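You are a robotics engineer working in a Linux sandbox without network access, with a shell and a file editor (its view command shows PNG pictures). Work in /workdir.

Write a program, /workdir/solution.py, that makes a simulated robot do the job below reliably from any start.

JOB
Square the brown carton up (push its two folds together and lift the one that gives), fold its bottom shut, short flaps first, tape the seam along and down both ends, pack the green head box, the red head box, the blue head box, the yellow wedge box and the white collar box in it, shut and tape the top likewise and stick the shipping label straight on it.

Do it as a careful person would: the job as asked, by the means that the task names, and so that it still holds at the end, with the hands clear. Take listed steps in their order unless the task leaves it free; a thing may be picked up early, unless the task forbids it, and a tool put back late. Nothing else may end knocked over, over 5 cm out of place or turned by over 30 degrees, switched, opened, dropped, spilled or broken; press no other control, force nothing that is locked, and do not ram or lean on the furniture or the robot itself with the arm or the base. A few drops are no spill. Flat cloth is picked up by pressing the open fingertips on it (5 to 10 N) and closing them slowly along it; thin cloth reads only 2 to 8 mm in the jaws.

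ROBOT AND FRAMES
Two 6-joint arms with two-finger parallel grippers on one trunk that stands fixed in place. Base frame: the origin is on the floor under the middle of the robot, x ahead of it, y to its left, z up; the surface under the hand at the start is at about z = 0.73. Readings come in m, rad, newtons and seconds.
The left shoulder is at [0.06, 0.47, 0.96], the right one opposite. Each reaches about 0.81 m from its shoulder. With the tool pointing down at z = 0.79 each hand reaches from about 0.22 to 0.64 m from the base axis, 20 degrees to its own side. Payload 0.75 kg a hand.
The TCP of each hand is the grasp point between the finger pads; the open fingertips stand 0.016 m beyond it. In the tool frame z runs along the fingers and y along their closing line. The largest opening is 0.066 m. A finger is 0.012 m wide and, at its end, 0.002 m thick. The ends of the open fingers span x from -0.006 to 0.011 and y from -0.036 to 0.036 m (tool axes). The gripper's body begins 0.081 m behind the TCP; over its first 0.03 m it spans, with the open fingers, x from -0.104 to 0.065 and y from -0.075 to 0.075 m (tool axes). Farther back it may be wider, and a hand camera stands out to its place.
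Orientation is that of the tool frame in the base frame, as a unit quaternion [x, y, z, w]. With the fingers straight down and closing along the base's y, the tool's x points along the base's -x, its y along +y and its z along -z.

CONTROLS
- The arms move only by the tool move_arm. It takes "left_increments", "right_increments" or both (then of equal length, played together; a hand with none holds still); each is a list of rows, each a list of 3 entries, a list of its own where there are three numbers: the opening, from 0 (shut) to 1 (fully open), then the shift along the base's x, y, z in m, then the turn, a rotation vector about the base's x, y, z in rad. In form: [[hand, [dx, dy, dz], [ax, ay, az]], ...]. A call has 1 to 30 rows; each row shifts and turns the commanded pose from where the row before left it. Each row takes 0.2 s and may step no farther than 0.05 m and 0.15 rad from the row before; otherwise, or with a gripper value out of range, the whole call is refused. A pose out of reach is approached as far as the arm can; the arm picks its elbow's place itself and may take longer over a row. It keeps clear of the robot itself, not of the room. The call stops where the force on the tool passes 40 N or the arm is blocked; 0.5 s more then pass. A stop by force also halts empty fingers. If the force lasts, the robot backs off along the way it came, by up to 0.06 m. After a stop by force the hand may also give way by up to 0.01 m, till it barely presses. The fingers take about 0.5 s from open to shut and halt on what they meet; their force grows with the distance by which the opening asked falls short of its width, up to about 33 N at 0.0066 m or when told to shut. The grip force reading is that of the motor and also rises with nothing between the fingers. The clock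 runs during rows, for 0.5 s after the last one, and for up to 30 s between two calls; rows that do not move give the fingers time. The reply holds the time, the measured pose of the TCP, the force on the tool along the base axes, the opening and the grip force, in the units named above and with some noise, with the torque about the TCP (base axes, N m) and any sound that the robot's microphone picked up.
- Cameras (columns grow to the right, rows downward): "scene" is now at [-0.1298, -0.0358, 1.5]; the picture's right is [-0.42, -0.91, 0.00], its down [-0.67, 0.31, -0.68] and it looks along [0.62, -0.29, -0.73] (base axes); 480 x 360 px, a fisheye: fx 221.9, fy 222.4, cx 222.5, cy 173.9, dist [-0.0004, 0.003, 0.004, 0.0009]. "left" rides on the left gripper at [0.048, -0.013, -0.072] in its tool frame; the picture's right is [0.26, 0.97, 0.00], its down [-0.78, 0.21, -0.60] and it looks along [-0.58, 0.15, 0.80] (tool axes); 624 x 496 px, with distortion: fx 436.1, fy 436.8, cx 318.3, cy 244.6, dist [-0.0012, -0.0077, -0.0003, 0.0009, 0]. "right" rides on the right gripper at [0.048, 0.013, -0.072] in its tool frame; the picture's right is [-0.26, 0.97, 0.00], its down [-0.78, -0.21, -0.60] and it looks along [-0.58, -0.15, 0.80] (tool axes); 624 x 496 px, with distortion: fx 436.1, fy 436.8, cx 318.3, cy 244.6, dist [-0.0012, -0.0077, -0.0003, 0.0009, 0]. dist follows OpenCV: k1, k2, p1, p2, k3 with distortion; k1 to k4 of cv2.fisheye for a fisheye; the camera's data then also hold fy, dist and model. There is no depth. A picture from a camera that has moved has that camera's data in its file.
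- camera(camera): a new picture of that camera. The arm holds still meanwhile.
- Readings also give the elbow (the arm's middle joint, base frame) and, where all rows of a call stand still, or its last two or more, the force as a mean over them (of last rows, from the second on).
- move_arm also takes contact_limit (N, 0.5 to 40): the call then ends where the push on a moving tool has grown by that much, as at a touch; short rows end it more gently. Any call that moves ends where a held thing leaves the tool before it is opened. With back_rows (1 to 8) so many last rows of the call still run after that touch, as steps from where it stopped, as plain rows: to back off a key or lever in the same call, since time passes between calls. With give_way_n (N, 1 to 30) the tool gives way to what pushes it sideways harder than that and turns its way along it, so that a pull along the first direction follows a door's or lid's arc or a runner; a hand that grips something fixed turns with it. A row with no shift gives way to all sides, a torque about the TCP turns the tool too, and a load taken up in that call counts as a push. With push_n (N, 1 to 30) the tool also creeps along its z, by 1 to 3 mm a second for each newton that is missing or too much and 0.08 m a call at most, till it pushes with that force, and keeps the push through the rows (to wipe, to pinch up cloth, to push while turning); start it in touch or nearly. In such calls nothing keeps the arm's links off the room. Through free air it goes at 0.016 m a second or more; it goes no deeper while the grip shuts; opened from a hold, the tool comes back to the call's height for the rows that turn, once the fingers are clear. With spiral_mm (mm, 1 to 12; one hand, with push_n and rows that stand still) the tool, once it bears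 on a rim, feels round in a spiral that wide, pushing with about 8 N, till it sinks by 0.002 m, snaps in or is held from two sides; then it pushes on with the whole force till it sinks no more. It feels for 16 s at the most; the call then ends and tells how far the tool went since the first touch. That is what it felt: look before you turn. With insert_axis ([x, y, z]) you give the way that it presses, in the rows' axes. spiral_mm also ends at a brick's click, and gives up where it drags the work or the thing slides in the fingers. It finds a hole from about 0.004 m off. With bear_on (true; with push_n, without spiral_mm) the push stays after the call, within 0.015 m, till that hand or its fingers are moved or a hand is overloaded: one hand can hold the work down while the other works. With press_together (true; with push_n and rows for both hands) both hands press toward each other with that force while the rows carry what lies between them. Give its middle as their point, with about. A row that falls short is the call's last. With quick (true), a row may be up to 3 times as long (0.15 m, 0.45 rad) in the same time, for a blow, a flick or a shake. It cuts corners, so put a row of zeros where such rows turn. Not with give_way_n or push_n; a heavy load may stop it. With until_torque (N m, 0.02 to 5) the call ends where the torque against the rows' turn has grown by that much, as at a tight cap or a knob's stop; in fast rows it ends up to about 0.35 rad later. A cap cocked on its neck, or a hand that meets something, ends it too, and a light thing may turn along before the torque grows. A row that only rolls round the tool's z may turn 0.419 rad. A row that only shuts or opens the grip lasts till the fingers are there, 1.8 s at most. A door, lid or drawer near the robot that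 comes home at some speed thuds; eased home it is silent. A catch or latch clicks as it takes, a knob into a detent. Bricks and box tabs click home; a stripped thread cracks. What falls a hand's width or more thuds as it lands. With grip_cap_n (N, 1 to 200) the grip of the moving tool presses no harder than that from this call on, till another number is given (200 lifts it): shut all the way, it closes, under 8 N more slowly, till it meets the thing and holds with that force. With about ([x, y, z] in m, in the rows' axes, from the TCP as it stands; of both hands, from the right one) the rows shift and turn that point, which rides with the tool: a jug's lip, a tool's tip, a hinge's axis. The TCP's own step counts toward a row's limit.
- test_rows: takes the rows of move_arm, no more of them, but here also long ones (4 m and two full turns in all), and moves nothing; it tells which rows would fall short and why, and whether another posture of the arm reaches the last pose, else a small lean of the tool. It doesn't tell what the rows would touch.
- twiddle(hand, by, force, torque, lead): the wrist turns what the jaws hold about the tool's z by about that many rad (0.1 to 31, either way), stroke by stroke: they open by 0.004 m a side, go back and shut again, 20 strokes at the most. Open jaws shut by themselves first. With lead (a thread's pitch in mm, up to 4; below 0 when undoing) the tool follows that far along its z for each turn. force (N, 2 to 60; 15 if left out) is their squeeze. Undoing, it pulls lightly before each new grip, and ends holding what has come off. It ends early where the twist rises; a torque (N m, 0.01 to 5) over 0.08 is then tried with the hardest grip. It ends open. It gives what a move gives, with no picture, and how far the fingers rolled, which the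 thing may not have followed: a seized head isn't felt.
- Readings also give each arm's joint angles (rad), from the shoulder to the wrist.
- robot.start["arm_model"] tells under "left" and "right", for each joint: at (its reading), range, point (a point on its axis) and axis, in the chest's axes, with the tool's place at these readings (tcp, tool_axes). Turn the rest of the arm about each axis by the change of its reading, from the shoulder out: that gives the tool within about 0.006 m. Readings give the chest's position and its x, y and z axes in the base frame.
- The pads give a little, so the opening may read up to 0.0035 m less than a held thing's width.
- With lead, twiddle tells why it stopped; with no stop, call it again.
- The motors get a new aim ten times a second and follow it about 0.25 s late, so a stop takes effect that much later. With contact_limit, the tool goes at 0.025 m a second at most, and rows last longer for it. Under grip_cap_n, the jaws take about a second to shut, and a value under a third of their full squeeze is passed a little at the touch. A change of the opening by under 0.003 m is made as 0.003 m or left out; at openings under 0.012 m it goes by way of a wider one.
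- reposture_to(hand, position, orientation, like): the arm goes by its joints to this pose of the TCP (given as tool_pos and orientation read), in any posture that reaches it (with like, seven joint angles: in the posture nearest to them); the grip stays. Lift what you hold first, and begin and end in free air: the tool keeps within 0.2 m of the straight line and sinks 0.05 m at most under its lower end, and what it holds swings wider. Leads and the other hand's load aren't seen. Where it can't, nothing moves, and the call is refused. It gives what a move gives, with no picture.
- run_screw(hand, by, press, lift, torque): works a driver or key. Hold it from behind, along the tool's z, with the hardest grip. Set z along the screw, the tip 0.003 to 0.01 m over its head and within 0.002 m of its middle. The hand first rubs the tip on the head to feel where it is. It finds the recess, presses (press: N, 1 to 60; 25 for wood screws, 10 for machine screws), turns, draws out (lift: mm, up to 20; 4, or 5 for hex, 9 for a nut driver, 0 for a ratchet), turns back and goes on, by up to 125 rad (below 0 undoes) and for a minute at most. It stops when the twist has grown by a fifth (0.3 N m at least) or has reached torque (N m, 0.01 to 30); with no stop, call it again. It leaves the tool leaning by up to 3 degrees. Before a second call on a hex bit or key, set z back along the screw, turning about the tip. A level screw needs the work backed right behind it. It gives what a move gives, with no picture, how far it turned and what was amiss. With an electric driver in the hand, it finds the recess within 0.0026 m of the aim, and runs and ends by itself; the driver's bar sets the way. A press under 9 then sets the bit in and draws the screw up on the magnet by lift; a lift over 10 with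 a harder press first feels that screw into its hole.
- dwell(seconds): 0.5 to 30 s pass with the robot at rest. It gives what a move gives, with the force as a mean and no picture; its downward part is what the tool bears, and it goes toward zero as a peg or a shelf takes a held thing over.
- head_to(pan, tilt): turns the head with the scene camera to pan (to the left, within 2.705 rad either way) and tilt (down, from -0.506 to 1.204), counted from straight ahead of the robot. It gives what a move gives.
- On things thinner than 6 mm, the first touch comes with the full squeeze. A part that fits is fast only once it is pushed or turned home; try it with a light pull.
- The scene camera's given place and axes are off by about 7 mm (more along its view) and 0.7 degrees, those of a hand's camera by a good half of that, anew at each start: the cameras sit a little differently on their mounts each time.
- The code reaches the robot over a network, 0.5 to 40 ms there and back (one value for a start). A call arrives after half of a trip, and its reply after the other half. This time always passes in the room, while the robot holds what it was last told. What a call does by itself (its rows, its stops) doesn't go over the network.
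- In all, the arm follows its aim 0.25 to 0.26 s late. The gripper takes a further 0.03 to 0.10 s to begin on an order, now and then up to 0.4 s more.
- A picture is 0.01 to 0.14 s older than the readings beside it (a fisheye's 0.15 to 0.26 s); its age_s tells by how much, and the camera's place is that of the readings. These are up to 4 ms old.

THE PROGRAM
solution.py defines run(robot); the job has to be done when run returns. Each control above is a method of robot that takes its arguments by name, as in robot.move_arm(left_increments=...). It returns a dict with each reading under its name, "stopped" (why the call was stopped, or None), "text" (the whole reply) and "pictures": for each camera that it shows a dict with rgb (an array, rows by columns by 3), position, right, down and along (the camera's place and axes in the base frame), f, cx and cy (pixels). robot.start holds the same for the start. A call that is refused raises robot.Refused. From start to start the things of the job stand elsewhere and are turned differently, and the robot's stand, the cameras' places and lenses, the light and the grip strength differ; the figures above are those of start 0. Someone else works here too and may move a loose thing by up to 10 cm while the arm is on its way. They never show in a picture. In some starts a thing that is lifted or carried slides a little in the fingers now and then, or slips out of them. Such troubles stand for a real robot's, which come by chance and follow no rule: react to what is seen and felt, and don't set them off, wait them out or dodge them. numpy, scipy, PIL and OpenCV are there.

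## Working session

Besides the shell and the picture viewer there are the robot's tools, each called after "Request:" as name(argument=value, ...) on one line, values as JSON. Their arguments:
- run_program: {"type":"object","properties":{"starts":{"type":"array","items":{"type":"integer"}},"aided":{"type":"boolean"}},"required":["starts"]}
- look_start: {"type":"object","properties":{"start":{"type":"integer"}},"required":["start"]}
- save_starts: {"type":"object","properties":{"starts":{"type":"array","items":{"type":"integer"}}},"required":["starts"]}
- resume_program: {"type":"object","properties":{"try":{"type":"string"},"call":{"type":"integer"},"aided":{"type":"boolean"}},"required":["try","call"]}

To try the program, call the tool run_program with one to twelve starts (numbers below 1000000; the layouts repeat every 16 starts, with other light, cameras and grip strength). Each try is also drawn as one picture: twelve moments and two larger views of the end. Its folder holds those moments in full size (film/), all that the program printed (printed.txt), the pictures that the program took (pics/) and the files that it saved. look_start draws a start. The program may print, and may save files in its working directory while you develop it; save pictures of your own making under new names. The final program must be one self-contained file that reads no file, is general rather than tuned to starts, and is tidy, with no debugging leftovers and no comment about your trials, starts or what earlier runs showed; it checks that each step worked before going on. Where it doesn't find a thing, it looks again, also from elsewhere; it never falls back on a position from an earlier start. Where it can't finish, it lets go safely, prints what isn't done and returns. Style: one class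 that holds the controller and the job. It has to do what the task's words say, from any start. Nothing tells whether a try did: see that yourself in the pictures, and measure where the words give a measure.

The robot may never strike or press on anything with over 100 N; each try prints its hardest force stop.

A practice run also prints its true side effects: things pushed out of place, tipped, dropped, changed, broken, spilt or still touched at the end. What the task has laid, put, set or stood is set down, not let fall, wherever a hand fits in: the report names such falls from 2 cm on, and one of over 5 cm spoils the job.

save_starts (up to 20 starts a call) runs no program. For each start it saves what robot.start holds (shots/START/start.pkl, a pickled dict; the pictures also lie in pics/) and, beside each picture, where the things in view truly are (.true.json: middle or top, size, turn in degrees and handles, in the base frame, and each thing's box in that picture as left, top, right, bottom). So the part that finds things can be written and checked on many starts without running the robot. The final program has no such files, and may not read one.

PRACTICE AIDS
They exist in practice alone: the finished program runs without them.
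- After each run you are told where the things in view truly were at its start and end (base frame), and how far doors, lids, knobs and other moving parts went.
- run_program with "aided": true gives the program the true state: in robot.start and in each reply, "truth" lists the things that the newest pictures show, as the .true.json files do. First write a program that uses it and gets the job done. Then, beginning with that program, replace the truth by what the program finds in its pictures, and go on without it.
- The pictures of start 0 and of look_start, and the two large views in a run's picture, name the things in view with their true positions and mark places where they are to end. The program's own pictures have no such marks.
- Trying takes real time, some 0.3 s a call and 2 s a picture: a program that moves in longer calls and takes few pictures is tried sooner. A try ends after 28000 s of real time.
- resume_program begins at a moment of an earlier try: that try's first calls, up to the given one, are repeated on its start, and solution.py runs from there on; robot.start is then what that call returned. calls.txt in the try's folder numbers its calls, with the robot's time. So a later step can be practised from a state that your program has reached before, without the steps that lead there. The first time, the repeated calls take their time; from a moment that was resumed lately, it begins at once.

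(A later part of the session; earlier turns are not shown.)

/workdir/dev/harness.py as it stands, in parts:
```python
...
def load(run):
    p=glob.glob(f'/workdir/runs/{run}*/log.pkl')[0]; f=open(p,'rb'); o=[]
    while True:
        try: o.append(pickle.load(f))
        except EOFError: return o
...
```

View /workdir/tmp/a.png

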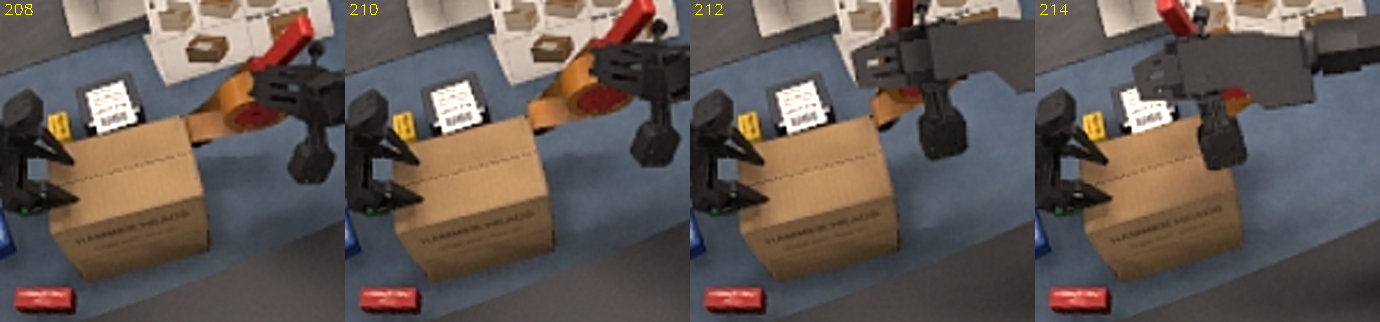

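```bash
cd /workdir && cat dev/base.py
```

```text
import numpy as np, cv2, math
from scipy.spatial.transform import Rotation as Rot

HANDS=('left','right')
UP=np.array([0.,0.,1.])
def unit(v):
    v=np.asarray(v,float); return v/np.linalg.norm(v)
def rot(axis,deg): return Rot.from_rotvec(unit(axis)*np.radians(deg)).as_matrix()
def cs(d): return math.cos(math.radians(d)),math.sin(math.radians(d))
def rx(d): c,s=cs(d); return np.array([[1,0,0],[0,c,-s],[0,s,c]])
def ry(d): c,s=cs(d); return np.array([[c,0,s],[0,1,0],[-s,0,c]])
def rz(d): c,s=cs(d); return np.array([[c,-s,0],[s,c,0],[0,0,1]])
def rotvec(R): return Rot.from_matrix(R).as_rotvec()
def expm(v): return Rot.from_rotvec(v).as_matrix()
def pose(p=(0,0,0),R=None):
    T=np.eye(4); T[:3,3]=p
    if R is not None: T[:3,:3]=R
    return T
def inv(T): return pose(-T[:3,:3].T@T[:3,3],T[:3,:3].T)
def apply(T,p): return np.asarray(p,float)@T[:3,:3].T+T[:3,3]
def blend(A,B,s): return pose(A[:3,3]+s*(B[:3,3]-A[:3,3]),expm(s*rotvec(B[:3,:3]@A[:3,:3].T))@A[:3,:3])
def aim(heading,tilt=0,roll=0):
    """tool orientation: straight down, leaned by tilt so that the fingers point toward heading, rolled about its z"""
    return rz(heading)@ry(180-tilt)@rz(roll)
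SH={'left':np.array([.06,.47,.96]),'right':np.array([.06,-.47,.96])}
SG={'left':-1,'right':1}
L1,L2,L3,A0=.3059,.3,.1997,.1957
LIM=np.array([[-3.054,3.054],[-1.815,1.2217],[.035,3.106],[-3.054,3.054],[-1.8326,2.199],[-3.054,3.054]])
def fk(h,q,full=False):
    s=SG[h]; d=np.degrees(q)
    R1=rz(s*d[0]); e=SH[h]+R1@ry(d[1]+np.degrees(A0))@[0,0,L1]
    R3=R1@ry(d[1]+d[2]); w=e+R3@[0,0,L2]
    R5=R3@rz(s*d[3])@ry(d[4]); R=R5@rz(s*d[5])
    T=pose(w+R[:,2]*L3,R)
    if full: return T,np.array([SH[h],SH[h],e,e,w,w]),np.array([s*UP,R1[:,1],R1[:,1],s*R3[:,2],R5[:,1],s*R[:,2]])
    return T
def ik(h,T,near=None,flip=None):
    s=SG[h]; w=T[:3,3]-T[:3,2]*L3-SH[h]
    psi=np.arctan2(w[1],w[0]); r=np.hypot(w[0],w[1]); D=np.hypot(r,w[2])
    if D>L1+L2-1e-4: return None
    a=np.arctan2(r,w[2]); t2=a-np.arccos((L1*L1+D*D-L2*L2)/(2*L1*D)); t3=a+np.arccos((L2*L2+D*D-L1*L1)/(2*L2*D))
    M=(rz(np.degrees(psi))@ry(np.degrees(t3))).T@T[:3,:3]
    out=[]
    for f in ((1,-1) if flip is None else (flip,)):
        q5=f*np.arccos(np.clip(M[2,2],-1,1)); q4=np.arctan2(f*M[1,2],f*M[0,2]); q6=np.arctan2(f*M[2,1],-f*M[2,0])
        q=np.array([s*psi,t2-A0,t3-t2+A0,s*q4,q5,s*q6])
        if near is not None:
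            for i in (3,5): q[i]+=2*np.pi*np.round((near[i]-q[i])/(2*np.pi))
        out.append(q)
    if near is None: return min(out,key=lambda q:abs(q[3]))
    return min(out,key=lambda q:np.abs(q-near).sum())
def margin(q):
    return -1 if q is None else float(np.min(np.minimum(q-LIM[:,0],LIM[:,1]-q)))

def cam_pose(pic): return pose(pic['position'],np.column_stack([pic['right'],pic['down'],pic['along']]))
def project(pic,P,T=None):
    T=cam_pose(pic) if T is None else T
    c=apply(inv(T),np.atleast_2d(P)); d=pic['dist']
    if pic['model']=='fisheye':
        r=np.hypot(c[:,0],c[:,1])+1e-12; t=np.arctan2(r,c[:,2]); k=t*(1+d[0]*t**2+d[1]*t**4+d[2]*t**6+d[3]*t**8)/r
        x,y=c[:,0]*k,c[:,1]*k
    else:
        z=np.maximum(c[:,2],1e-3); u,v=c[:,0]/z,c[:,1]/z; r2=np.minimum(u*u+v*v,2.); k=1+d[0]*r2+d[1]*r2**2+d[4]*r2**3
        x=u*k+2*d[2]*u*v+d[3]*(r2+2*u*u); y=v*k+d[2]*(r2+2*v*v)+2*d[3]*u*v
    return np.column_stack([pic['cx']+pic['f']*x,pic['cy']+pic['fy']*y])
def rays(pic,px,T=None):
    T=cam_pose(pic) if T is None else T
    K=np.array([[pic['f'],0,pic['cx']],[0,pic['fy'],pic['cy']],[0,0,1]]); px=np.asarray(px,float).reshape(-1,1,2)
    D=np.asarray(pic['dist'],float)
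    n=(cv2.fisheye.undistortPoints(px,K,D) if pic['model']=='fisheye' else cv2.undistortPoints(px,K,D)).reshape(-1,2)
    v=np.column_stack([n,np.ones(len(n))]); v/=np.linalg.norm(v,axis=1)[:,None]
    return v@T[:3,:3].T
def on_level(pic,px,z,T=None):
    T=cam_pose(pic) if T is None else T
    v=rays(pic,px,T); return T[:3,3]+v*((z-T[2,3])/v[:,2])[:,None]

FLEX=np.array([0,.0002,.0005,.006,.005,0])
KP=np.array([75.,260,150,38,95,40])
def sag(h,q):
    T,pts,ax=fk(h,q,True); e,w=pts[2],pts[4]
    ms=[(0.8,SH[h]+(e-SH[h])*.7,1),(0.7,(e+w)/2,2),(1.0,w+T[:3,2]*.085-T[:3,0]*.008,5)]
    return FLEX*np.array([sum(np.cross(p-pts[j],[0,0,-9.81*m])@ax[j] for m,p,l in ms if l>=j) for j in range(6)])
OTHER={'left':'right','right':'left'}
def span(lo,hi): lo,hi=np.array(lo),np.array(hi); return pose((lo+hi)/2),(hi-lo)/2
ROOM=[span((-1,-2,0),(2,2,.73)),span((-1,-.6,0),(.168,.6,.83)),span((-1,-.2,0),(-.03,.2,1.7))]
FINGER=np.array([[.0035,.002,.011,.006],[.002,.006,-.005,.01],[0,.011,-.025,.015],[-.003,.016,-.05,.02]])
PALM=np.array([[x,y,-.095,.022] for x in(-.02,.01) for y in(-.055,-.028,0,.028,.055)]+[[-.085,0,-.108,.034],[-.05,0,-.12,.025],[.05,.013,-.08,.018],[.05,-.013,-.08,.018],[0,0,-.135,.04],[0,0,-.17,.04],[0,0,-.2,.045]])
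def hand_balls(width):
    f=FINGER+[0,width/2,0,0]; return np.vstack([f,f*[1,-1,1,1],PALM])
def body(h,q,width,load=None):
    T,pts,_=fk(h,q,True); b=hand_balls(width) if load is None else np.vstack([hand_balls(width),load])
    u=np.linspace(0,1,7)[:-1,None]
    return np.vstack([apply(T,b[:,:3]),pts[2]+u*(pts[4]-pts[2]),pts[0]+u[4:]*(pts[2]-pts[0])]),np.r_[b[:,3],[.055,.045,.04,.04,.04,.04,.05,.05]]
STRIDE=np.array([1,1,.8,.45,.45,.3])
def plan(qa,qb,gap,room):
    """a joint-space way that keeps its distance; near the ends as much as they allow"""
    ga,gb=gap(qa),gap(qb); dist=lambda a,b:np.linalg.norm((a-b)*STRIDE,axis=-1)
    def free(a,b):
        for u in np.linspace(0,1,int(dist(a,b)/.03)+2)[1:]:
            q=a+(b-a)*u
            if gap(q)<min(room,ga-.002+.08*dist(q,qa),gb-.002+.08*dist(q,qb)): return False
        return True
    if free(qa,qb): return [qa,qb]
    rng=np.random.default_rng(0); trees=[([qa],[0]),([qb],[0])]
    for it in range(3000):
        q=qa+(qb-qa)*rng.random()+rng.normal(size=6)*(.25+it*.001)/STRIDE**.5; q=np.clip(q,LIM[:,0]+.1,LIM[:,1]-.1)
        if qa[4]*qb[4]>0 and q[4]*np.sign(qa[4])<.3 or abs(q[4])<.3: continue
        ends=[]
        for nodes,parents in trees:
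            i=int(dist(np.array(nodes),q).argmin()); near=nodes[i]+(q-nodes[i])*min(1,.15/dist(nodes[i],q))
            if free(nodes[i],q): nodes.append(q); parents.append(i); ends.append(len(nodes)-1)
            elif abs(near[4])>.15 and free(nodes[i],near): nodes.append(near); parents.append(i)
        if len(ends)==2: break
    else: return None
    halves=[]
    for (nodes,parents),i in zip(trees,ends):
        halves.append([nodes[i]])
        while i: i=parents[i]; halves[-1].append(nodes[i])
    way=halves[0][::-1]+halves[1][1:]
    for _ in range(25):
        u,v=np.sort(rng.random(2))*(len(way)-1); i,j=int(u),int(v); a=way[i]+(way[i+1]-way[i])*(u-i); b=way[j]+(way[j+1]-way[j])*(v-j)
        if i<j and min(abs(a[4]),abs(b[4]))>.15 and free(a,b): way=way[:i+1]+[a,b]+way[j+1:]
    out=[way[0]]; i=0
    while i<len(way)-1:
        i=next((j for j in range(len(way)-1,i+1,-1) if free(way[i],way[j])),i+1); out.append(way[i])
    return out
class Base:
    def __init__(s,robot):
        s.robot=robot; s.now=robot.start; s.load={h:None for h in HANDS}; s.push={h:np.zeros(3) for h in HANDS}; s.point={h:np.array([.0035,0,.017]) for h in HANDS}; s.weight={h:np.zeros(4) for h in HANDS}
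        s.off={h:np.zeros(6) for h in HANDS}; s.mount={h:np.zeros(6) for h in HANDS+('scene',)}
        s.sent={h:s.read(h) for h in HANDS}; s.goal={h:s.tool(h) for h in HANDS}; s.grip={h:1. for h in HANDS}; s.trim={h:np.zeros(6) for h in HANDS}
    def read(s,h): return pose(s.now[h+'_tool_pos'],Rot.from_quat(s.now[h+'_orientation']).as_matrix())
    def joints(s,h): return np.delete(np.array(s.now[h+'_joint angles']),2)
    def error(s,h,q): return fk(h,q+s.off[h]+sag(h,q))@inv(fk(h,q))
    def torques(s,h,q):
        T,pts,ax=fk(h,q,True); loads=[(s.point[h],s.push[h]),(s.weight[h][:3],UP*s.weight[h][3])]
        return sum((np.cross(apply(T,p)-pts,F)*ax).sum(1) for p,F in loads)
    def lead(s,h,q): return fk(h,q+s.torques(h,q)*(1/KP+FLEX))@inv(fk(h,q))
    def tool(s,h): q=s.joints(h); return fk(h,q+s.off[h]+sag(h,q)-FLEX*s.torques(h,q))@inv(fk(h,q))@s.read(h)
    def force(s,h): return np.array(s.now[h+'_wrist_force'])
    def width(s,h): return s.now[h+'_width']
    def look(s,c):
        p=s.robot.camera(camera=c)['pictures'][c]; T=cam_pose(p)
        if c!='scene': T=s.error(c,s.joints(c))@T
        p['T']=T@pose(s.mount[c][:3],expm(s.mount[c][3:])); return p
    def move(s,left=None,right=None,speed=.2,turn=.6,grips=None,wait=0,keep=False,push=None,**kw):
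        """paths: a pose or a list of poses per hand (same count)"""
        paths={h:([p] if isinstance(p,np.ndarray) else list(p)) for h,p in (('left',left),('right',right)) if p is not None}
        if not keep:
            for h in paths: s.trim[h]=np.zeros(6)
        s.grip.update(grips or {})
        for h in grips or {}:
            if h not in paths: paths[h]=[s.goal[h]]*max([len(p) for p in paths.values()]+[1])
        paths={h:[s.goal[h]]+p for h,p in paths.items()}
        n=len(next(iter(paths.values())))
        want={h:np.vstack([s.push[h],np.broadcast_to((push or {}).get(h,np.zeros(3)),(n-1,3))]) for h in paths}
        cost=[max(max(np.linalg.norm(p[i+1][:3,3]-p[i][:3,3])/(speed*.2),np.linalg.norm(rotvec(p[i+1][:3,:3]@p[i][:3,:3].T))/(turn*.2),np.linalg.norm(want[h][i+1]-want[h][i])/3,1e-6) for h,p in paths.items()) for i in range(n-1)]
        cum=np.r_[0,np.cumsum(cost)]; m=int(np.ceil(cum[-1]))
        us=np.interp(np.linspace(0,cum[-1],m+1)[1:],cum,np.arange(n))
        steps={h:[blend(p[min(int(u),n-2)],p[min(int(u),n-2)+1],u-min(int(u),n-2)) for u in us]+[p[-1]]*wait for h,p in paths.items()}
        for k in range(0,m+wait,30):
            rows={}
            for h,st in steps.items():
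                prev=s.sent[h]; r=[]; q=s.joints(h)
                for G,u in zip(st[k:k+30],np.r_[us,[n-1]*wait][k:]):
                    q2=ik(h,G,q); q=q if q2 is None else q2; s.push[h]=np.array([np.interp(u,np.arange(n),w) for w in want[h].T])
                    T=s.lead(h,q)@inv(s.error(h,q))@G; T=pose(T[:3,3]+s.trim[h][:3],expm(s.trim[h][3:])@T[:3,:3])
                    d=T[:3,3]-prev[:3,3]; a=rotvec(T[:3,:3]@prev[:3,:3].T)
                    d*=min(1,.0499/(np.linalg.norm(d)+1e-9)); a*=min(1,.149/(np.linalg.norm(a)+1e-9))
                    r.append([s.grip[h],d.tolist(),a.tolist()]); prev=pose(prev[:3,3]+d,expm(a)@prev[:3,:3])
                rows[h+'_increments']=r; s.sent[h]=prev; s.goal[h]=G
            s.now=s.robot.move_arm(**rows,**kw)
            why=s.now['stopped'] or next((k for k in s.now if 'out of reach' in k),None)
            if why:
                for h in steps: s.sent[h]=s.read(h); s.goal[h]=s.tool(h); s.trim[h]=np.zeros(6); s.push[h]=np.zeros(3)
                return why
    def swing(s,h,G,flip=None,**kw):
        q=ik(h,G,flip=flip); return s.travel(h,[ik(h,s.sent[h],s.joints(h)),q-s.off[h]-sag(h,q)],G,**kw)
    def travel(s,h,way,G,rate=.65,speed=.22):
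        """joint-space move; a straight wrist is crossed by the wrist's pitch alone"""
        qs=[way[0]]
        for b in way[1:]:
            a=qs[-1]
            if a[4]*b[4]<0:
                m=a+(b-a)*a[4]/(a[4]-b[4]); d=np.eye(6)[4]*np.sign(a[4])*.15; qs+=[m+d,m-d]
            qs.append(b)
        rows=[]
        def flush():
            while rows:
                s.now=s.robot.move_arm(**{h+'_increments':rows[:30]}); del rows[:30]
                why=s.now['stopped'] or next((k for k in s.now if 'out of reach' in k),None)
                if why: s.sent[h]=s.read(h); s.goal[h]=s.tool(h); return why
        s.trim[h]=np.zeros(6)
        for a,b in zip(qs,qs[1:]):
            if a[4]*b[4]<0:
                why=flush()
                if why: return why
                T=fk(h,b); s.now=s.robot.reposture_to(hand=h,position=T[:3,3].tolist(),orientation=Rot.from_matrix(T[:3,:3]).as_quat().tolist(),like=np.insert(b,2,0).tolist()); s.sent[h]=T; continue
            P=[fk(h,a+(b-a)*u) for u in np.linspace(0,1,21)]
            n=int(max(np.abs(b-a).max()/.2,20*max(max(np.linalg.norm(B[:3,3]-A[:3,3])/(speed*.2),np.linalg.norm(rotvec(B[:3,:3]@A[:3,:3].T))/(rate*.2)) for A,B in zip(P,P[1:]))))+1
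            for i in range(n):
                T=fk(h,a+(b-a)*(i+1)/n); A=s.sent[h]; rows.append([s.grip[h],(T[:3,3]-A[:3,3]).tolist(),rotvec(T[:3,:3]@A[:3,:3].T).tolist()]); s.sent[h]=T
        s.goal[h]=G; return flush()
    def obstacles(s): return list(ROOM)
    def clearance(s,h):
        o=OTHER[h]; boxes=s.obstacles(); Ti=np.array([inv(T) for T,_ in boxes]); H=np.array([b for _,b in boxes])
        Po,ro=body(o,s.joints(o)+s.off[o],s.width(o),s.load[o]); w=max(s.width(h),s.grip[h]*.066)
        def gap(q):
            P,r=body(h,q,w,s.load[h]); d=np.abs(np.einsum('bij,nj->bni',Ti[:,:3,:3],P)+Ti[:,None,:3,3])-H[:,None]
            a=(np.linalg.norm(np.maximum(d,0),axis=2)+np.minimum(d.max(2),0)-r).min()
            return min(a,(np.linalg.norm(P[:,None]-Po,axis=2)-r[:,None]-ro).min()-.01)
        return gap
    def go(s,h,G,flip=1,room=.025,**kw):
        qa=ik(h,s.sent[h],s.joints(h)); qa=(s.joints(h) if qa is None else qa); qb=ik(h,G,flip=flip)
        assert margin(qb)>0,('unreachable',h,G[:3,3],qb if qb is None else np.degrees(qb))
        s.push[h]=np.zeros(3); shift=lambda q:s.off[h]+sag(h,q)-s.torques(h,q)*(1/KP+FLEX)
        way=plan(qa+shift(qa),qb,s.clearance(h),room); assert way,('no way',h)
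        return s.travel(h,[qa]+[q-shift(q) for q in way[1:]],G,**kw)
    def miss(s,h):
        T=s.tool(h); G=s.goal[h]; return np.r_[G[:3,3]-T[:3,3],rotvec(G[:3,:3]@T[:3,:3].T)]
    def settle(s,*hands,tol=.002,n=3):
        for k in range(n):
            hs=[h for h in hands if np.linalg.norm(s.miss(h)[:3])>tol]
            if not hs: return
            for h in hs: s.trim[h]=s.trim[h]+s.miss(h)*.8
            s.move(**{h:s.goal[h] for h in hs},keep=True,push=dict(s.push))
def sh(T,d): return pose(T[:3,3]+d,T[:3,:3])
def joint_path(h,qa,qb,n=12): return [fk(h,qa+(qb-qa)*s) for s in np.linspace(0,1,n+1)[1:]]
CAM={'left':([.048,-.013,-.072],[-.58,.15,.80]),'right':([.048,.013,-.072],[-.58,-.15,.80])}
def eye(h,target,dist,R): return pose(np.asarray(target,float)-R@(np.array(CAM[h][0])+dist*unit(CAM[h][1])),R)
```

```bash
cd /workdir && cat dev/job.py && cat dev/x.py && cat dev/harness.py && cat dev/dry.py && cat p.sh v.sh z.sh
```

```text
from base import *
from harness import *
import vis
X,Y=np.eye(3)[:2]
TIP=(.0035,0,.017)
def lowest(C,slabs):
    return min(apply(C@S,np.array([[a,b,c] for a in(-1,1) for b in(-1,1) for c in(-1,1)])*h)[:,2].min() for _,S,h in slabs)
def bounds(C,slabs):
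    P=np.vstack([apply(S,np.array([[a,b,c] for a in(-1,1) for b in(-1,1) for c in(-1,1)])*h) for _,S,h in slabs]); T,h=span(P.min(0),P.max(0)); return C@T,h
class Job(Base):
    def obstacles(s):
        return ROOM+[bounds(s.C,vis.carton(s.shear,s.flaps)),span((.5,-.12,.7),(.66,.03,.81)),span((.62,-.7,.7),(.9,-.2,1.0)),span((.2,.05,.7),(.7,.35,.77))]+([] if s.load['right'] is not None else [span((.24,-.63,.7),(.58,-.48,.79))])
    def see(s):
        s.look('scene'); s.C,s.shear,s.flaps=true_carton(s.robot); return s.C
    def rim(s):
        """frame on the upper rim of the standing carton: x along the seam toward the left, z up"""
        C=s.C; x=C[:3,0]*np.sign(C[1,0]); return pose(C[:3,3]+UP*.048,rz(np.degrees(np.arctan2(x[1],x[0]))))
    def ok(s,why):
        assert not why,why
    def tumble(s,to,slabs,start=0,turn=90,opening=1.,up=0):
        C=s.C; a=C[:3,0]*np.sign(C[1,0]); F=pose(C[:3,3]+UP*up,rz(np.degrees(np.arctan2(a[1],a[0]))-90)); held=inv(F)@C
        def hands(F,ang,p):
            return {h:F@pose(R=ry(start+ang))@tip(-SG[h]*Y*(.1135-p*(1 if h=='left' else 1.5)),aim(90*SG[h],90-25*np.cos(np.radians(start+ang)),0),(0,0,.017)) for h in HANDS}
        far=hands(F,0,-.04)
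        s.ok(s.move(**{h:sh(s.goal[h],UP*.03+Y*SG[h]*-.1) for h in HANDS},grips={h:opening for h in HANDS}))
        for h in HANDS: s.ok(s.swing(h,sh(far[h],UP*.1+Y*SG[h]*-.02),1))
        s.ok(s.move(**far))
        s.ok(s.move(**hands(F,0,-.008),speed=.1)); s.settle(*HANDS); s.rep('beside')
        s.ok(s.move(**hands(F,0,.008),speed=.04,keep=True,wait=1)); s.look('scene'); s.rep('squeezed')
        path=[]
        for u in np.linspace(0,1,10):
            G=blend(F,pose([to[0],to[1],F[2,3]],rz(to[2])),u); G[2,3]+=.73+(.012 if 0<u<1 else .002)-lowest(G@pose(R=ry(turn*u))@held,slabs); path.append(hands(G,turn*u,.008))
        s.ok(s.move(**{h:[p[h] for p in path[:5]] for h in HANDS},speed=.08,turn=.4,keep=True)); s.look('scene'); s.rep('half')
        s.ok(s.move(**{h:[p[h] for p in path[5:]] for h in HANDS},speed=.08,turn=.4,keep=True,wait=1)); s.look('scene'); s.rep('down')
        s.ok(s.move(**hands(G,turn,-.03),speed=.05,keep=True)); s.rep('off')
    def stand(s,to):
        C=s.C; slabs=vis.carton(s.shear); S=C@dict((n,T) for n,T,_ in slabs)['rb']; t=S[:3,0]*np.sign(S[2,0]); ax=C[:3,2]
        z=unit(ax-t); x=unit(-ax-t); G=pose(S[:3,3]-ax*(.038-.014)+t*.02,np.column_stack([x,np.cross(z,x),z]))
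        s.ok(s.move(right=sh(s.goal['right'],UP*.05),grips={'right':.7}))
        s.ok(s.swing('right',sh(G,-z*.06+UP*.06),1)); s.ok(s.move(right=sh(G,-z*.05))); s.settle('right')
        s.ok(s.move(right=G,speed=.08,keep=True)); s.rep('at flap')
        s.ok(s.move(grips={'right':0},wait=4,keep=True)); s.look('scene'); s.rep('shut')
        F=pose(C[:3,3],rz(np.degrees(np.arctan2(ax[1],ax[0])))); held=inv(F)@C; hand=inv(F)@G; path=[]
        for u in np.linspace(0,1,13)[1:]:
            P=blend(F,pose([to[0],to[1],F[2,3]],rz(to[2])),u)@pose(R=ry(90*u)); P[2,3]+=.73+(.008 if u<1 else .002)-lowest(P@held,slabs); path.append(P@hand)
        for k in (0,4,8):
            s.ok(s.move(right=path[k:k+4],speed=.1,turn=.4,keep=True,wait=k//8)); s.look('scene'); s.rep(k)
        s.ok(s.move(grips={'right':.5},wait=3,keep=True)); s.ok(s.move(right=sh(path[-1],-path[-1][:3,2]*.06),keep=True))
    def short(s,h,a,r=.03,out=0):
        g=-SG[h]; f=np.radians(a); p=np.array([g*(.112-r*np.sin(f)+.004*np.cos(f)+out),0,-.004+r*np.cos(f)+.003*np.sin(f)])
        return s.W@tip(p,aim(180 if g>0 else 0,np.interp(a,[0,90,130],[35,20,0]),-90 if g>0 else 90))
    def long(s,h,side,a,r=.06,x=0.):
        g=-SG[h]; f=np.radians(a); p=np.array([x,side*(.075-r*np.sin(f)+.006*np.cos(f)),r*np.cos(f)+.003*np.sin(f)])
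        return s.W@tip(p,aim(180 if g>0 else 0,45,0))
    def hold(s,x,z,tilt=45): return s.W@tip([x,0,z],aim(180,tilt,0))
ROL=np.array([.231,-.0326,0])
GUN=np.array([[u,0,0,.016] for u in (-.055,-.03,0,.03,.06)]+[[.1285+.03*np.cos(a),.026+.03*np.sin(a),z,.027] for a in np.arange(6)*1.047 for z in(-.008,.008)]+[[.2,-.02,z,.022] for z in(-.015,.015)]+[[.231,-.0326,z,.014] for z in (-.018,0,.018)])
def gun(p,t,psi):
    """gun pose with its roller at p, its nose leaned by psi from straight down toward the travel t"""
    f=np.radians(psi); u=-UP*np.cos(f)+t*np.sin(f); v=-UP*np.sin(f)-t*np.cos(f); Rg=np.column_stack([u,v,np.cross(u,v)])
    return pose(np.asarray(p)-Rg@ROL,Rg)
from job import *
def run(robot):
    R=Rec(robot); J=Job(R); restore(J,'031',164); rep=Job.rep=staticmethod(reporter(R,J,('right',)))
    H=pose([.052,0,-.005],aim(0,38,0)); J.TG=inv(H); J.point['right']=apply(J.TG,ROL); J.W=J.rim()
    t=J.W[:3,0]; at=lambda x,z,psi:gun(apply(J.W,[x,0,z]),t,psi)@H
    def see(tag): J.see(); rep(tag); print(gunerr(R,J),'roller',(apply(inv(J.W)@J.tool('right'),J.point['right'])*1000).round(),J.now['right_torque'],[t['name'] for t in R.truth if 'tape' in t['name']][1:])
    J.ok(J.move(right=at(-.145,-.05,25),keep=True)); J.settle('right'); R.mark(J)
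    J.ok(J.move(right=at(-.125,-.05,25),speed=.04,keep=True,push={'right':t*5},wait=2)); see('wall')
    J.ok(J.move(right=at(-.125,-.005,25),speed=.04,keep=True,push={'right':t*5})); see('up')
    A=(20,45,70,90)
    J.ok(J.move(right=[at(-.11-.014*np.cos(np.radians(a)),.002+.0115*np.sin(np.radians(a)),25-a/4) for a in A],speed=.03,keep=True,push={'right':[t*5*np.cos(np.radians(a))-UP*6*np.sin(np.radians(a)) for a in A]})); see('corner')
    J.ok(J.move(right=at(-.04,.0135,0),speed=.04,keep=True,push={'right':-UP*8})); see('top'); R.mark(J)
import pickle, os, time, glob, json, numpy as np
np.set_printoptions(precision=4,suppress=True,linewidth=160)
class Rec:
    """wraps the robot: logs every call with the job's state, for study and for resuming"""
    def __init__(s,robot,n0=0):
        s.r=robot; s.start=robot.start; s.Refused=robot.Refused; s.n=n0; s.job=None; s.truth=robot.start.get('truth'); s.f=open('log.pkl','wb'); s.t0=time.time()
    def __getattr__(s,name):
        fn=getattr(s.r,name)
        def call(**kw):
            r=fn(**kw); s.n+=1
            if 'truth' in r: s.truth=r['truth']
            pickle.dump((s.n,name,kw,r),s.f); s.f.flush()
            if r.get('stopped'): print(f'   [{s.n}] stopped:',r['stopped'])
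            for l in r['text'].split('\n'):
                if ('sound' in l or 'short' in l or 'heard' in l or 'note' in l) and name!='test_rows': print(f'   [{s.n}]',l.replace('out of reach, approached as far as the arm can','SHORT').replace('(1 is at the shoulder)','')[:160])
            return r
        return call
    def mark(s,job,name=''):
        d={k:v for k,v in job.__dict__.items() if k not in('robot',)}
        pickle.dump(d,open(f'state_{s.n}.pkl','wb')); print(f'== mark {name} call {s.n} t={job.now.get("time_s")} real={time.time()-s.t0:.0f}')
    def T(s): return {t['name']:t for t in s.truth or []}
    def carton(s):
        T=s.T(); o=[]
        if 'brown carton' in T:
            t=T['brown carton']; o.append('fw('+' '.join(f'{x*1000:.0f}' for x in t['centre'])+f") y{t['yaw']:.0f} t{t['tilt']}")
        elif 'brown carton inside' in T: t=T['brown carton inside']; o.append(f"in{t['top']} yaw{t['yaw']}")
        for n,t in sorted(T.items()):
            if n.startswith('brown carton') and 'now' in t and abs(t['now'])>=1.5 and 'right wall' not in n and 'back wall' not in n: o.append(''.join(w[0] for w in n.split()[2:4])+f":{t['now']:.0f}")
        return ' '.join(o)
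def restore(job,run,n):
    p=glob.glob(f'/workdir/runs/{run}*/state_{n}.pkl')[0]
    job.__dict__.update(pickle.load(open(p,'rb'))); job.robot.n=n
def load(run):
    p=glob.glob(f'/workdir/runs/{run}*/log.pkl')[0]; f=open(p,'rb'); o=[]
    while True:
        try: o.append(pickle.load(f))
        except EOFError: return o
def cal0(J):
    J.off['right']=np.radians([.5,-.4,.3,-1.7,-.2,-3.8]); J.off['left']=np.radians([0,-.1,.2,-.1,-.2,-.2])
    J.mount['right']=np.r_[.0005,.0027,.005,np.radians([-.49,.1,-.1])]; J.mount['left']=np.r_[.0023,-.001,-.0063,np.radians([-.66,-.07,-.17])]
    for h in J.goal: J.goal[h]=J.tool(h)
def reporter(R,J,hands=('left','right')):
    def rep(tag=''):
        f=lambda v,k=1000:' '.join(f'{x*k:.0f}' for x in v)
        print(R.n,tag,*[f"{h[0].upper()}({f(J.tool(h)[:3,3])}) e({f(-J.miss(h)[:3])}) F({f(J.force(h),1)}) w{J.width(h)*1000:.0f}" for h in hands],'|',R.carton())
    return rep
def tip(p,R,off=(.0035,0,.017)): 
    import base; return base.pose(np.asarray(p,float)-R@np.array(off),R)
def others(R,skip=('carton','box','label','feeder','leaflet','sheet')):
    for t in R.truth or []:
        if 'tape' in t['name'] or not any(k in t['name'] for k in skip): print('    ',{k:v for k,v in t.items() if k not in('box','foot_top_z')})
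def gunpose(R,J):
    t=R.T().get('red tape gun')
    if not t: return 'gun unseen'
    import base; Ti=base.inv(J.tool('right')); H=base.apply(Ti,t['handles'][0]); C=base.apply(Ti,t['centre']); d=C-H
    return f"gun tilt {t['tilt']} H({H[0]*1000:.0f} {H[1]*1000:.0f} {H[2]*1000:.0f}) droop {np.degrees(np.arcsin(d[2]/.0934)):.0f} twist {np.degrees(np.arctan2(d[1],d[0]))+10.3:.0f}"
def true_carton(R):
    """carton frame (x to the left wall, y to the back, z to the top), shear and flap angles from whatever parts the truth lists"""
    import base,vis; T=R.T(); names={'f':'front','r':'right','b':'back','l':'left'}
    sh=None
    for n,k in (('left',0),('right',0),('back',1)):
        t=T.get(f'brown carton {n} wall')
        if t: sh=180-t['now'] if k else t['now']
    fl={}
    for w in 'frbl':
        for e,en in (('b','bottom'),('t','top')):
            t=T.get(f'brown carton {names[w]} {en} flap')
            if t: fl[w+e]=t['now']
    A,B=[],[]
    for n,S,h in vis.carton(sh or 90,fl):
        key='brown carton' if n=='f' else f'brown carton {names[n[0]]} '+('wall' if len(n)==1 else ('bottom flap' if n[1]=='b' else 'top flap'))
        if key in T: A.append(S[:3,3]); B.append(T[key]['centre'])
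    A=np.array(A); B=np.array(B); U,_,V=np.linalg.svd((B-B.mean(0)).T@(A-A.mean(0))); Rm=U@np.diag([1,1,np.linalg.det(U@V)])@V
    return base.pose(B.mean(0)-Rm@A.mean(0),Rm),sh,fl
def cstate(R):
    try: C,sh,fl=true_carton(R)
    except Exception as e: return 'carton?'
    f=lambda v,k:' '.join(f'{x*k:.0f}' for x in v)
    return f"C({f(C[:3,3],1000)}) x({f(C[:3,0],100)}) z({f(C[:3,2],100)}) sh{sh} "+' '.join(f'{k}{v:.0f}' for k,v in fl.items() if abs(v)>1.5)
Rec.carton=cstate
def gunerr(R,J):
    t=R.T().get('red tape gun')
    if not t: return '  gun unseen'
    import base; Ti=base.inv(J.tool('right')@J.TG); H=base.apply(Ti,t['handles'][0]); C=base.apply(Ti,t['centre']); d=C-H
    return f"  gun H({H[0]*1000:.0f} {H[1]*1000:.0f} {H[2]*1000:.0f}) droop {-np.degrees(np.arcsin(d[2]/.0934)):.0f} twist {np.degrees(np.arctan2(d[1],d[0]))-10.3:.0f}"
"""ideal-kinematics stand-in for the robot: python3 dev/dry.py  (uses the restore(...) in x.py)"""
import sys,re,os,copy; sys.dont_write_bytecode=True; sys.path.insert(0,'/workdir/dev')
from base import *
import harness
class Dry:
    class Refused(Exception): pass
    def __init__(s,run,n):
        import pickle,glob
        st=pickle.load(open(glob.glob(f'/workdir/runs/{run}*/state_{n}.pkl')[0],'rb')); s.state=dict(st['now']); s.cmd=dict(st['sent']); s.pics={}
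        for k,name,kw,r in harness.load(run):
            if k<=n:
                s.pics.update(r.get('pictures') or {})
                if 'truth' in r: s.state['truth']=r['truth']
        s.start=s.state
    def q(s,h): return np.delete(np.array(s.state[h+'_joint angles']),2)
    def put(s,h,T,q):
        s.state=dict(s.state); s.cmd[h]=T; s.state[h+'_tool_pos']=T[:3,3]; s.state[h+'_orientation']=Rot.from_matrix(T[:3,:3]).as_quat(); s.state[h+'_joint angles']=np.insert(q,2,0); s.state['stopped']=None; s.state['text']=''
    def move_arm(s,**kw):
        for h in HANDS:
            for i,(g,d,a) in enumerate(kw.get(h+'_increments',[])):
                assert np.linalg.norm(d)<=.05 and np.linalg.norm(a)<=.15,(d,a)
                T=pose(s.cmd[h][:3,3]+d,expm(a)@s.cmd[h][:3,:3]); q0=s.q(h); q=ik(h,T,q0,np.sign(q0[4]))
                assert margin(q)>0,('DRY out of reach',h,i,T[:3,3],None if q is None else np.degrees(q).round())
                if np.abs(q-q0).max()>.6: print('DRY jump',h,np.degrees(q0).round(),np.degrees(q).round())
                s.put(h,T,q); s.state[h+'_width']=g*.066
        return s.state
    def reposture_to(s,hand,position,orientation,like):
        T=pose(position,Rot.from_quat(orientation).as_matrix()); s.put(hand,T,ik(hand,T,np.delete(like,2))); return s.state
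    def camera(s,camera): return dict(s.state,text='',pictures={camera:dict(s.pics.get(camera) or dict(position=np.zeros(3),right=[1,0,0],down=[0,1,0],along=[0,0,1]))})
    def dwell(s,**kw): return s.state
    def head_to(s,**kw): return s.state
if __name__=='__main__':
    run,n=re.search(r"restore\(J,'(\w+)',(\d+)\)",open('/workdir/dev/x.py').read()).groups()
    os.makedirs('/tmp/dry',exist_ok=True); os.chdir('/tmp/dry'); import x,io,contextlib
    b=io.StringIO()
    try:
        with contextlib.redirect_stdout(b): x.run(Dry(run,int(n)))
        print('dry ok')
    finally: print('\n'.join(l for l in b.getvalue().split('\n') if 'DRY' in l or l.startswith('#') or len(sys.argv)>1))
#!/bin/bash
R=$(ls -d /workdir/runs/${RUN}* | tail -1); echo $R $(date +%T); grep -v '^          ' $R/printed.txt | grep -v 'changed by as much as was asked' | cut -c1-${W:-220}
#!/bin/bash
# v.sh cols scale [first [count]] : montage of the newest run's pictures
rm -f /workdir/tmp/a.png; R=$(ls -d /workdir/runs/${RUN}* | tail -1); F=($(ls $R/pics/*.png | grep -v '/000_' | grep -E "${ONLY:-.}"))
python3 /workdir/mont.py /workdir/tmp/a.png $1 $2 rot ${F[@]:${3:-0}:${4:-99}}
#!/bin/bash
# z.sh x y w h scale [first [count]] : zoomed crops of the newest run's scene pictures
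R=$(ls -d /workdir/runs/${RUN}* | tail -1); F=($(ls $R/pics/*.png | grep -v '/000_' | grep -E "${ONLY:-scene}"))
python3 - $1 $2 $3 $4 $5 ${F[@]:${6:-0}:${7:-99}} <<'P'
import sys,cv2,numpy as np,os
x,y,w,h=map(int,sys.argv[1:5]); s=float(sys.argv[5]); o=[]
for f in sys.argv[6:]:
    im=cv2.imread(f)
    if 'scene' not in f: im=im[::-1,::-1]
    im=cv2.resize(im[y:y+h,x:x+w],None,fx=s,fy=s,interpolation=cv2.INTER_CUBIC); im=np.clip(im*min(2.2,max(1,235/np.percentile(im,99))),0,255).astype(np.uint8)
    cv2.putText(im,os.path.basename(f)[:3],(3,14),0,.5,(0,255,255)); o.append(im)
c=max(1,min(len(o),int(1400//(w*s)))); o+=[o[0]*0]*(-len(o)%c)
cv2.imwrite('/workdir/tmp/a.png',np.vstack([np.hstack(o[i:i+c]) for i in range(0,len(o),c)]))
P
```

```bash
cd /workdir && ls runs | tr '\n' ' '; echo; ls runs/032_start0/pics runs/032_start0/film; cat runs/032_start0/printed.txt | cut -c1-250; python3 -c "
import json
for t in json.load(open('shots/0/pics/000_scene.true.json')) if True else []: print(t)
" 2>&1 | cut -c1-330 | head -50
```

```text
002_start1 003_start0 004_start0 005_start0 006_start0 006_start12 007_start0 008_start0 009_start0 010_start0 011_start0 012_start0 013_start0 014_start0 015_start0 016_start0 017_start0 018_start0 019_start0 020_start0 021_start0 022_start0 023_start0 024_start0 025_start0 026_start0 027_start0 028_start0 029_start0 030_start0 031_start0 032_start0 
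runs/032_start0/film:
00_268s.png
01_291s.png
02_291s.png
03_309s.png
04_322s.png
05_326s.png
06_326s.png
07_328s.png
08_331s.png
09_334s.png
10_334s.png
11_334s.png

runs/032_start0/pics:
204_scene.json
204_scene.png
208_scene.json
208_scene.png
210_scene.json
210_scene.png
212_scene.json
212_scene.png
214_scene.json
214_scene.png
== mark  call 166 t=324.3 real=4
168 wall R(331 -259 999) e(-4 -4 -1) F(-1 -6 -5) w22 | C(352 -25 854) x(10 100 0) z(0 0 -100) sh87.5 fb90 rb93 bb90
  gun H(-3 -3 -13) droop 17 twist 1 roller [-127.    5.  -49.] [-0.38, 0.32, -0.09] []
170 up R(332 -256 1038) e(-2 -1 -7) F(-0 -3 -8) w22 | C(352 -25 854) x(10 100 0) z(0 0 -100) sh87.5 fb90 rb93 bb90
  gun H(-2 -5 -13) droop 18 twist 2 roller [-126.    4.  -12.] [-0.44, 0.22, -0.13] []
172 corner R(340 -184 1079) e(-2 -9 -14) F(-2 -4 -5) w22 | C(352 -25 854) x(10 100 0) z(0 0 -100) sh87.5 fb90 rb93 bb90
  gun H(-3 -3 -14) droop 16 twist 2 roller [-123.    7.   -2.] [0.01, 0.09, -0.05] []
174 top R(359 -121 1070) e(9 -23 -25) F(-2 -13 -8) w26 | C(360 -21 854) x(4 100 -0) z(0 -0 -100) sh87.4 fb90 rb93 bb90
  gun H(-1 -12 -14) droop 14 twist 14 roller [-75.  -5. -13.] [-1.06, 0.18, -0.34] []
== mark  call 174 t=333.9 real=26
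                                                                                                                                                                                                                                                          
time_s
things
```

```bash
cd /workdir && python3 -c "
import json
d=json.load(open('shots/0/pics/000_scene.true.json'))
for t in d['things']: print({k:v for k,v in t.items() if k!='box'})
" | cut -c1-300; ls start0 start0/pics; ls tmp | head -50
```

```text
{'name': 'brown carton', 'centre': [0.355, -0.14, 0.732], 'size': [0.22, 0.096, 0.004], 'yaw': -90.0, 'tilt': 0, 'foot_top_z': [0.73, 0.733]}
{'name': 'green head box', 'centre': [0.464, 0.138, 0.745], 'size': [0.092, 0.03, 0.03], 'yaw': -101.0, 'tilt': 0, 'foot_top_z': [0.73, 0.76]}
{'name': 'brown carton inside', 'top': [0.313, -0.14, 0.808], 'size': [0.208, 0.138], 'yaw': -90.0}
{'name': 'red head box', 'centre': [0.269, 0.167, 0.746], 'size': [0.098, 0.033, 0.033], 'yaw': -108.0, 'tilt': 0, 'foot_top_z': [0.73, 0.763]}
{'name': 'blue head box', 'centre': [0.437, 0.229, 0.747], 'size': [0.104, 0.035, 0.035], 'yaw': -171.0, 'tilt': 0, 'foot_top_z': [0.73, 0.765]}
{'name': 'yellow wedge box', 'centre': [0.625, 0.069, 0.745], 'size': [0.07, 0.04, 0.03], 'yaw': 177.0, 'tilt': 0, 'foot_top_z': [0.73, 0.76]}
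{'name': 'white collar box', 'centre': [0.55, 0.196, 0.744], 'size': [0.08, 0.045, 0.028], 'yaw': 10.0, 'tilt': 0, 'foot_top_z': [0.73, 0.758]}
{'name': 'shipping label', 'centre': [0.585, -0.045, 0.805], 'size': [0.076, 0.114, 0.0], 'yaw': -90.0, 'tilt': 0, 'foot_top_z': [0.804, 0.806]}
{'name': 'brown carton left wall', 'centre': [0.355, -0.105, 0.738], 'moves': 'turns', 'axis': [-1.0, 0.0, 0.0], 'pivot': [0.355, -0.18, 0.739], 'now': 2.0, 'shut_open': [90.0, 0.0]}
{'name': 'brown carton left bottom flap', 'centre': [0.273, -0.105, 0.738], 'handles': [[0.243, -0.129, 0.739]], 'moves': 'turns', 'axis': [0.0, -1.0, 0.03], 'pivot': [0.311, -0.105, 0.738], 'now': 0.0, 'shut_open': [90.0, 0.0]}
{'name': 'brown carton front bottom flap', 'centre': [0.269, -0.14, 0.732], 'handles': [[0.239, -0.104, 0.732]], 'moves': 'turns', 'axis': [0.0, 1.0, 0.0], 'pivot': [0.307, -0.14, 0.732], 'now': 0.0, 'shut_open': [90.0, 0.0]}
{'name': 'brown carton left top flap', 'centre': [0.437, -0.105, 0.738], 'handles': [[0.467, -0.105, 0.738]], 'moves': 'turns', 'axis': [0.0, 1.0, -0.03], 'pivot': [0.399, -0.105, 0.738], 'now': 0.0, 'shut_open': [90.0, 0.0]}
{'name': 'brown carton back bottom flap', 'centre': [0.269, -0.29, 0.741], 'handles': [[0.239, -0.326, 0.741]], 'moves': 'turns', 'axis': [0.0, -1.0, 0.0], 'pivot': [0.307, -0.29, 0.741], 'now': 0.0, 'shut_open': [90.0, 0.0]}
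{'name': 'brown carton back wall', 'centre': [0.355, -0.29, 0.741], 'moves': 'turns', 'axis': [-1.0, 0.0, 0.0], 'pivot': [0.355, -0.4, 0.739], 'now': 178.0, 'shut_open': [90.0, 0.0]}
{'name': 'brown carton front top flap', 'centre': [0.441, -0.14, 0.732], 'handles': [[0.471, -0.14, 0.732]], 'moves': 'turns', 'axis': [0.0, -1.0, 0.0], 'pivot': [0.403, -0.14, 0.732], 'now': 0.0, 'shut_open': [90.0, 0.0]}
{'name': 'brown carton back top flap', 'centre': [0.441, -0.29, 0.741], 'handles': [[0.471, -0.29, 0.741]], 'moves': 'turns', 'axis': [0.0, 1.0, 0.0], 'pivot': [0.403, -0.29, 0.741], 'now': 0.0, 'shut_open': [90.0, 0.0]}
start0:
pics

start0/pics:
000_left.json
000_left.png
000_right.json
000_right.png
000_scene.json
000_scene.png
a.png
b.png
cal.pkl
fing.pkl
g.py
k.py
right0.png
right1.png
scene0.png
scene1.png
scene2.png
scene3.png
st.py
st2.py
st3.py
t.py
t2.py
```

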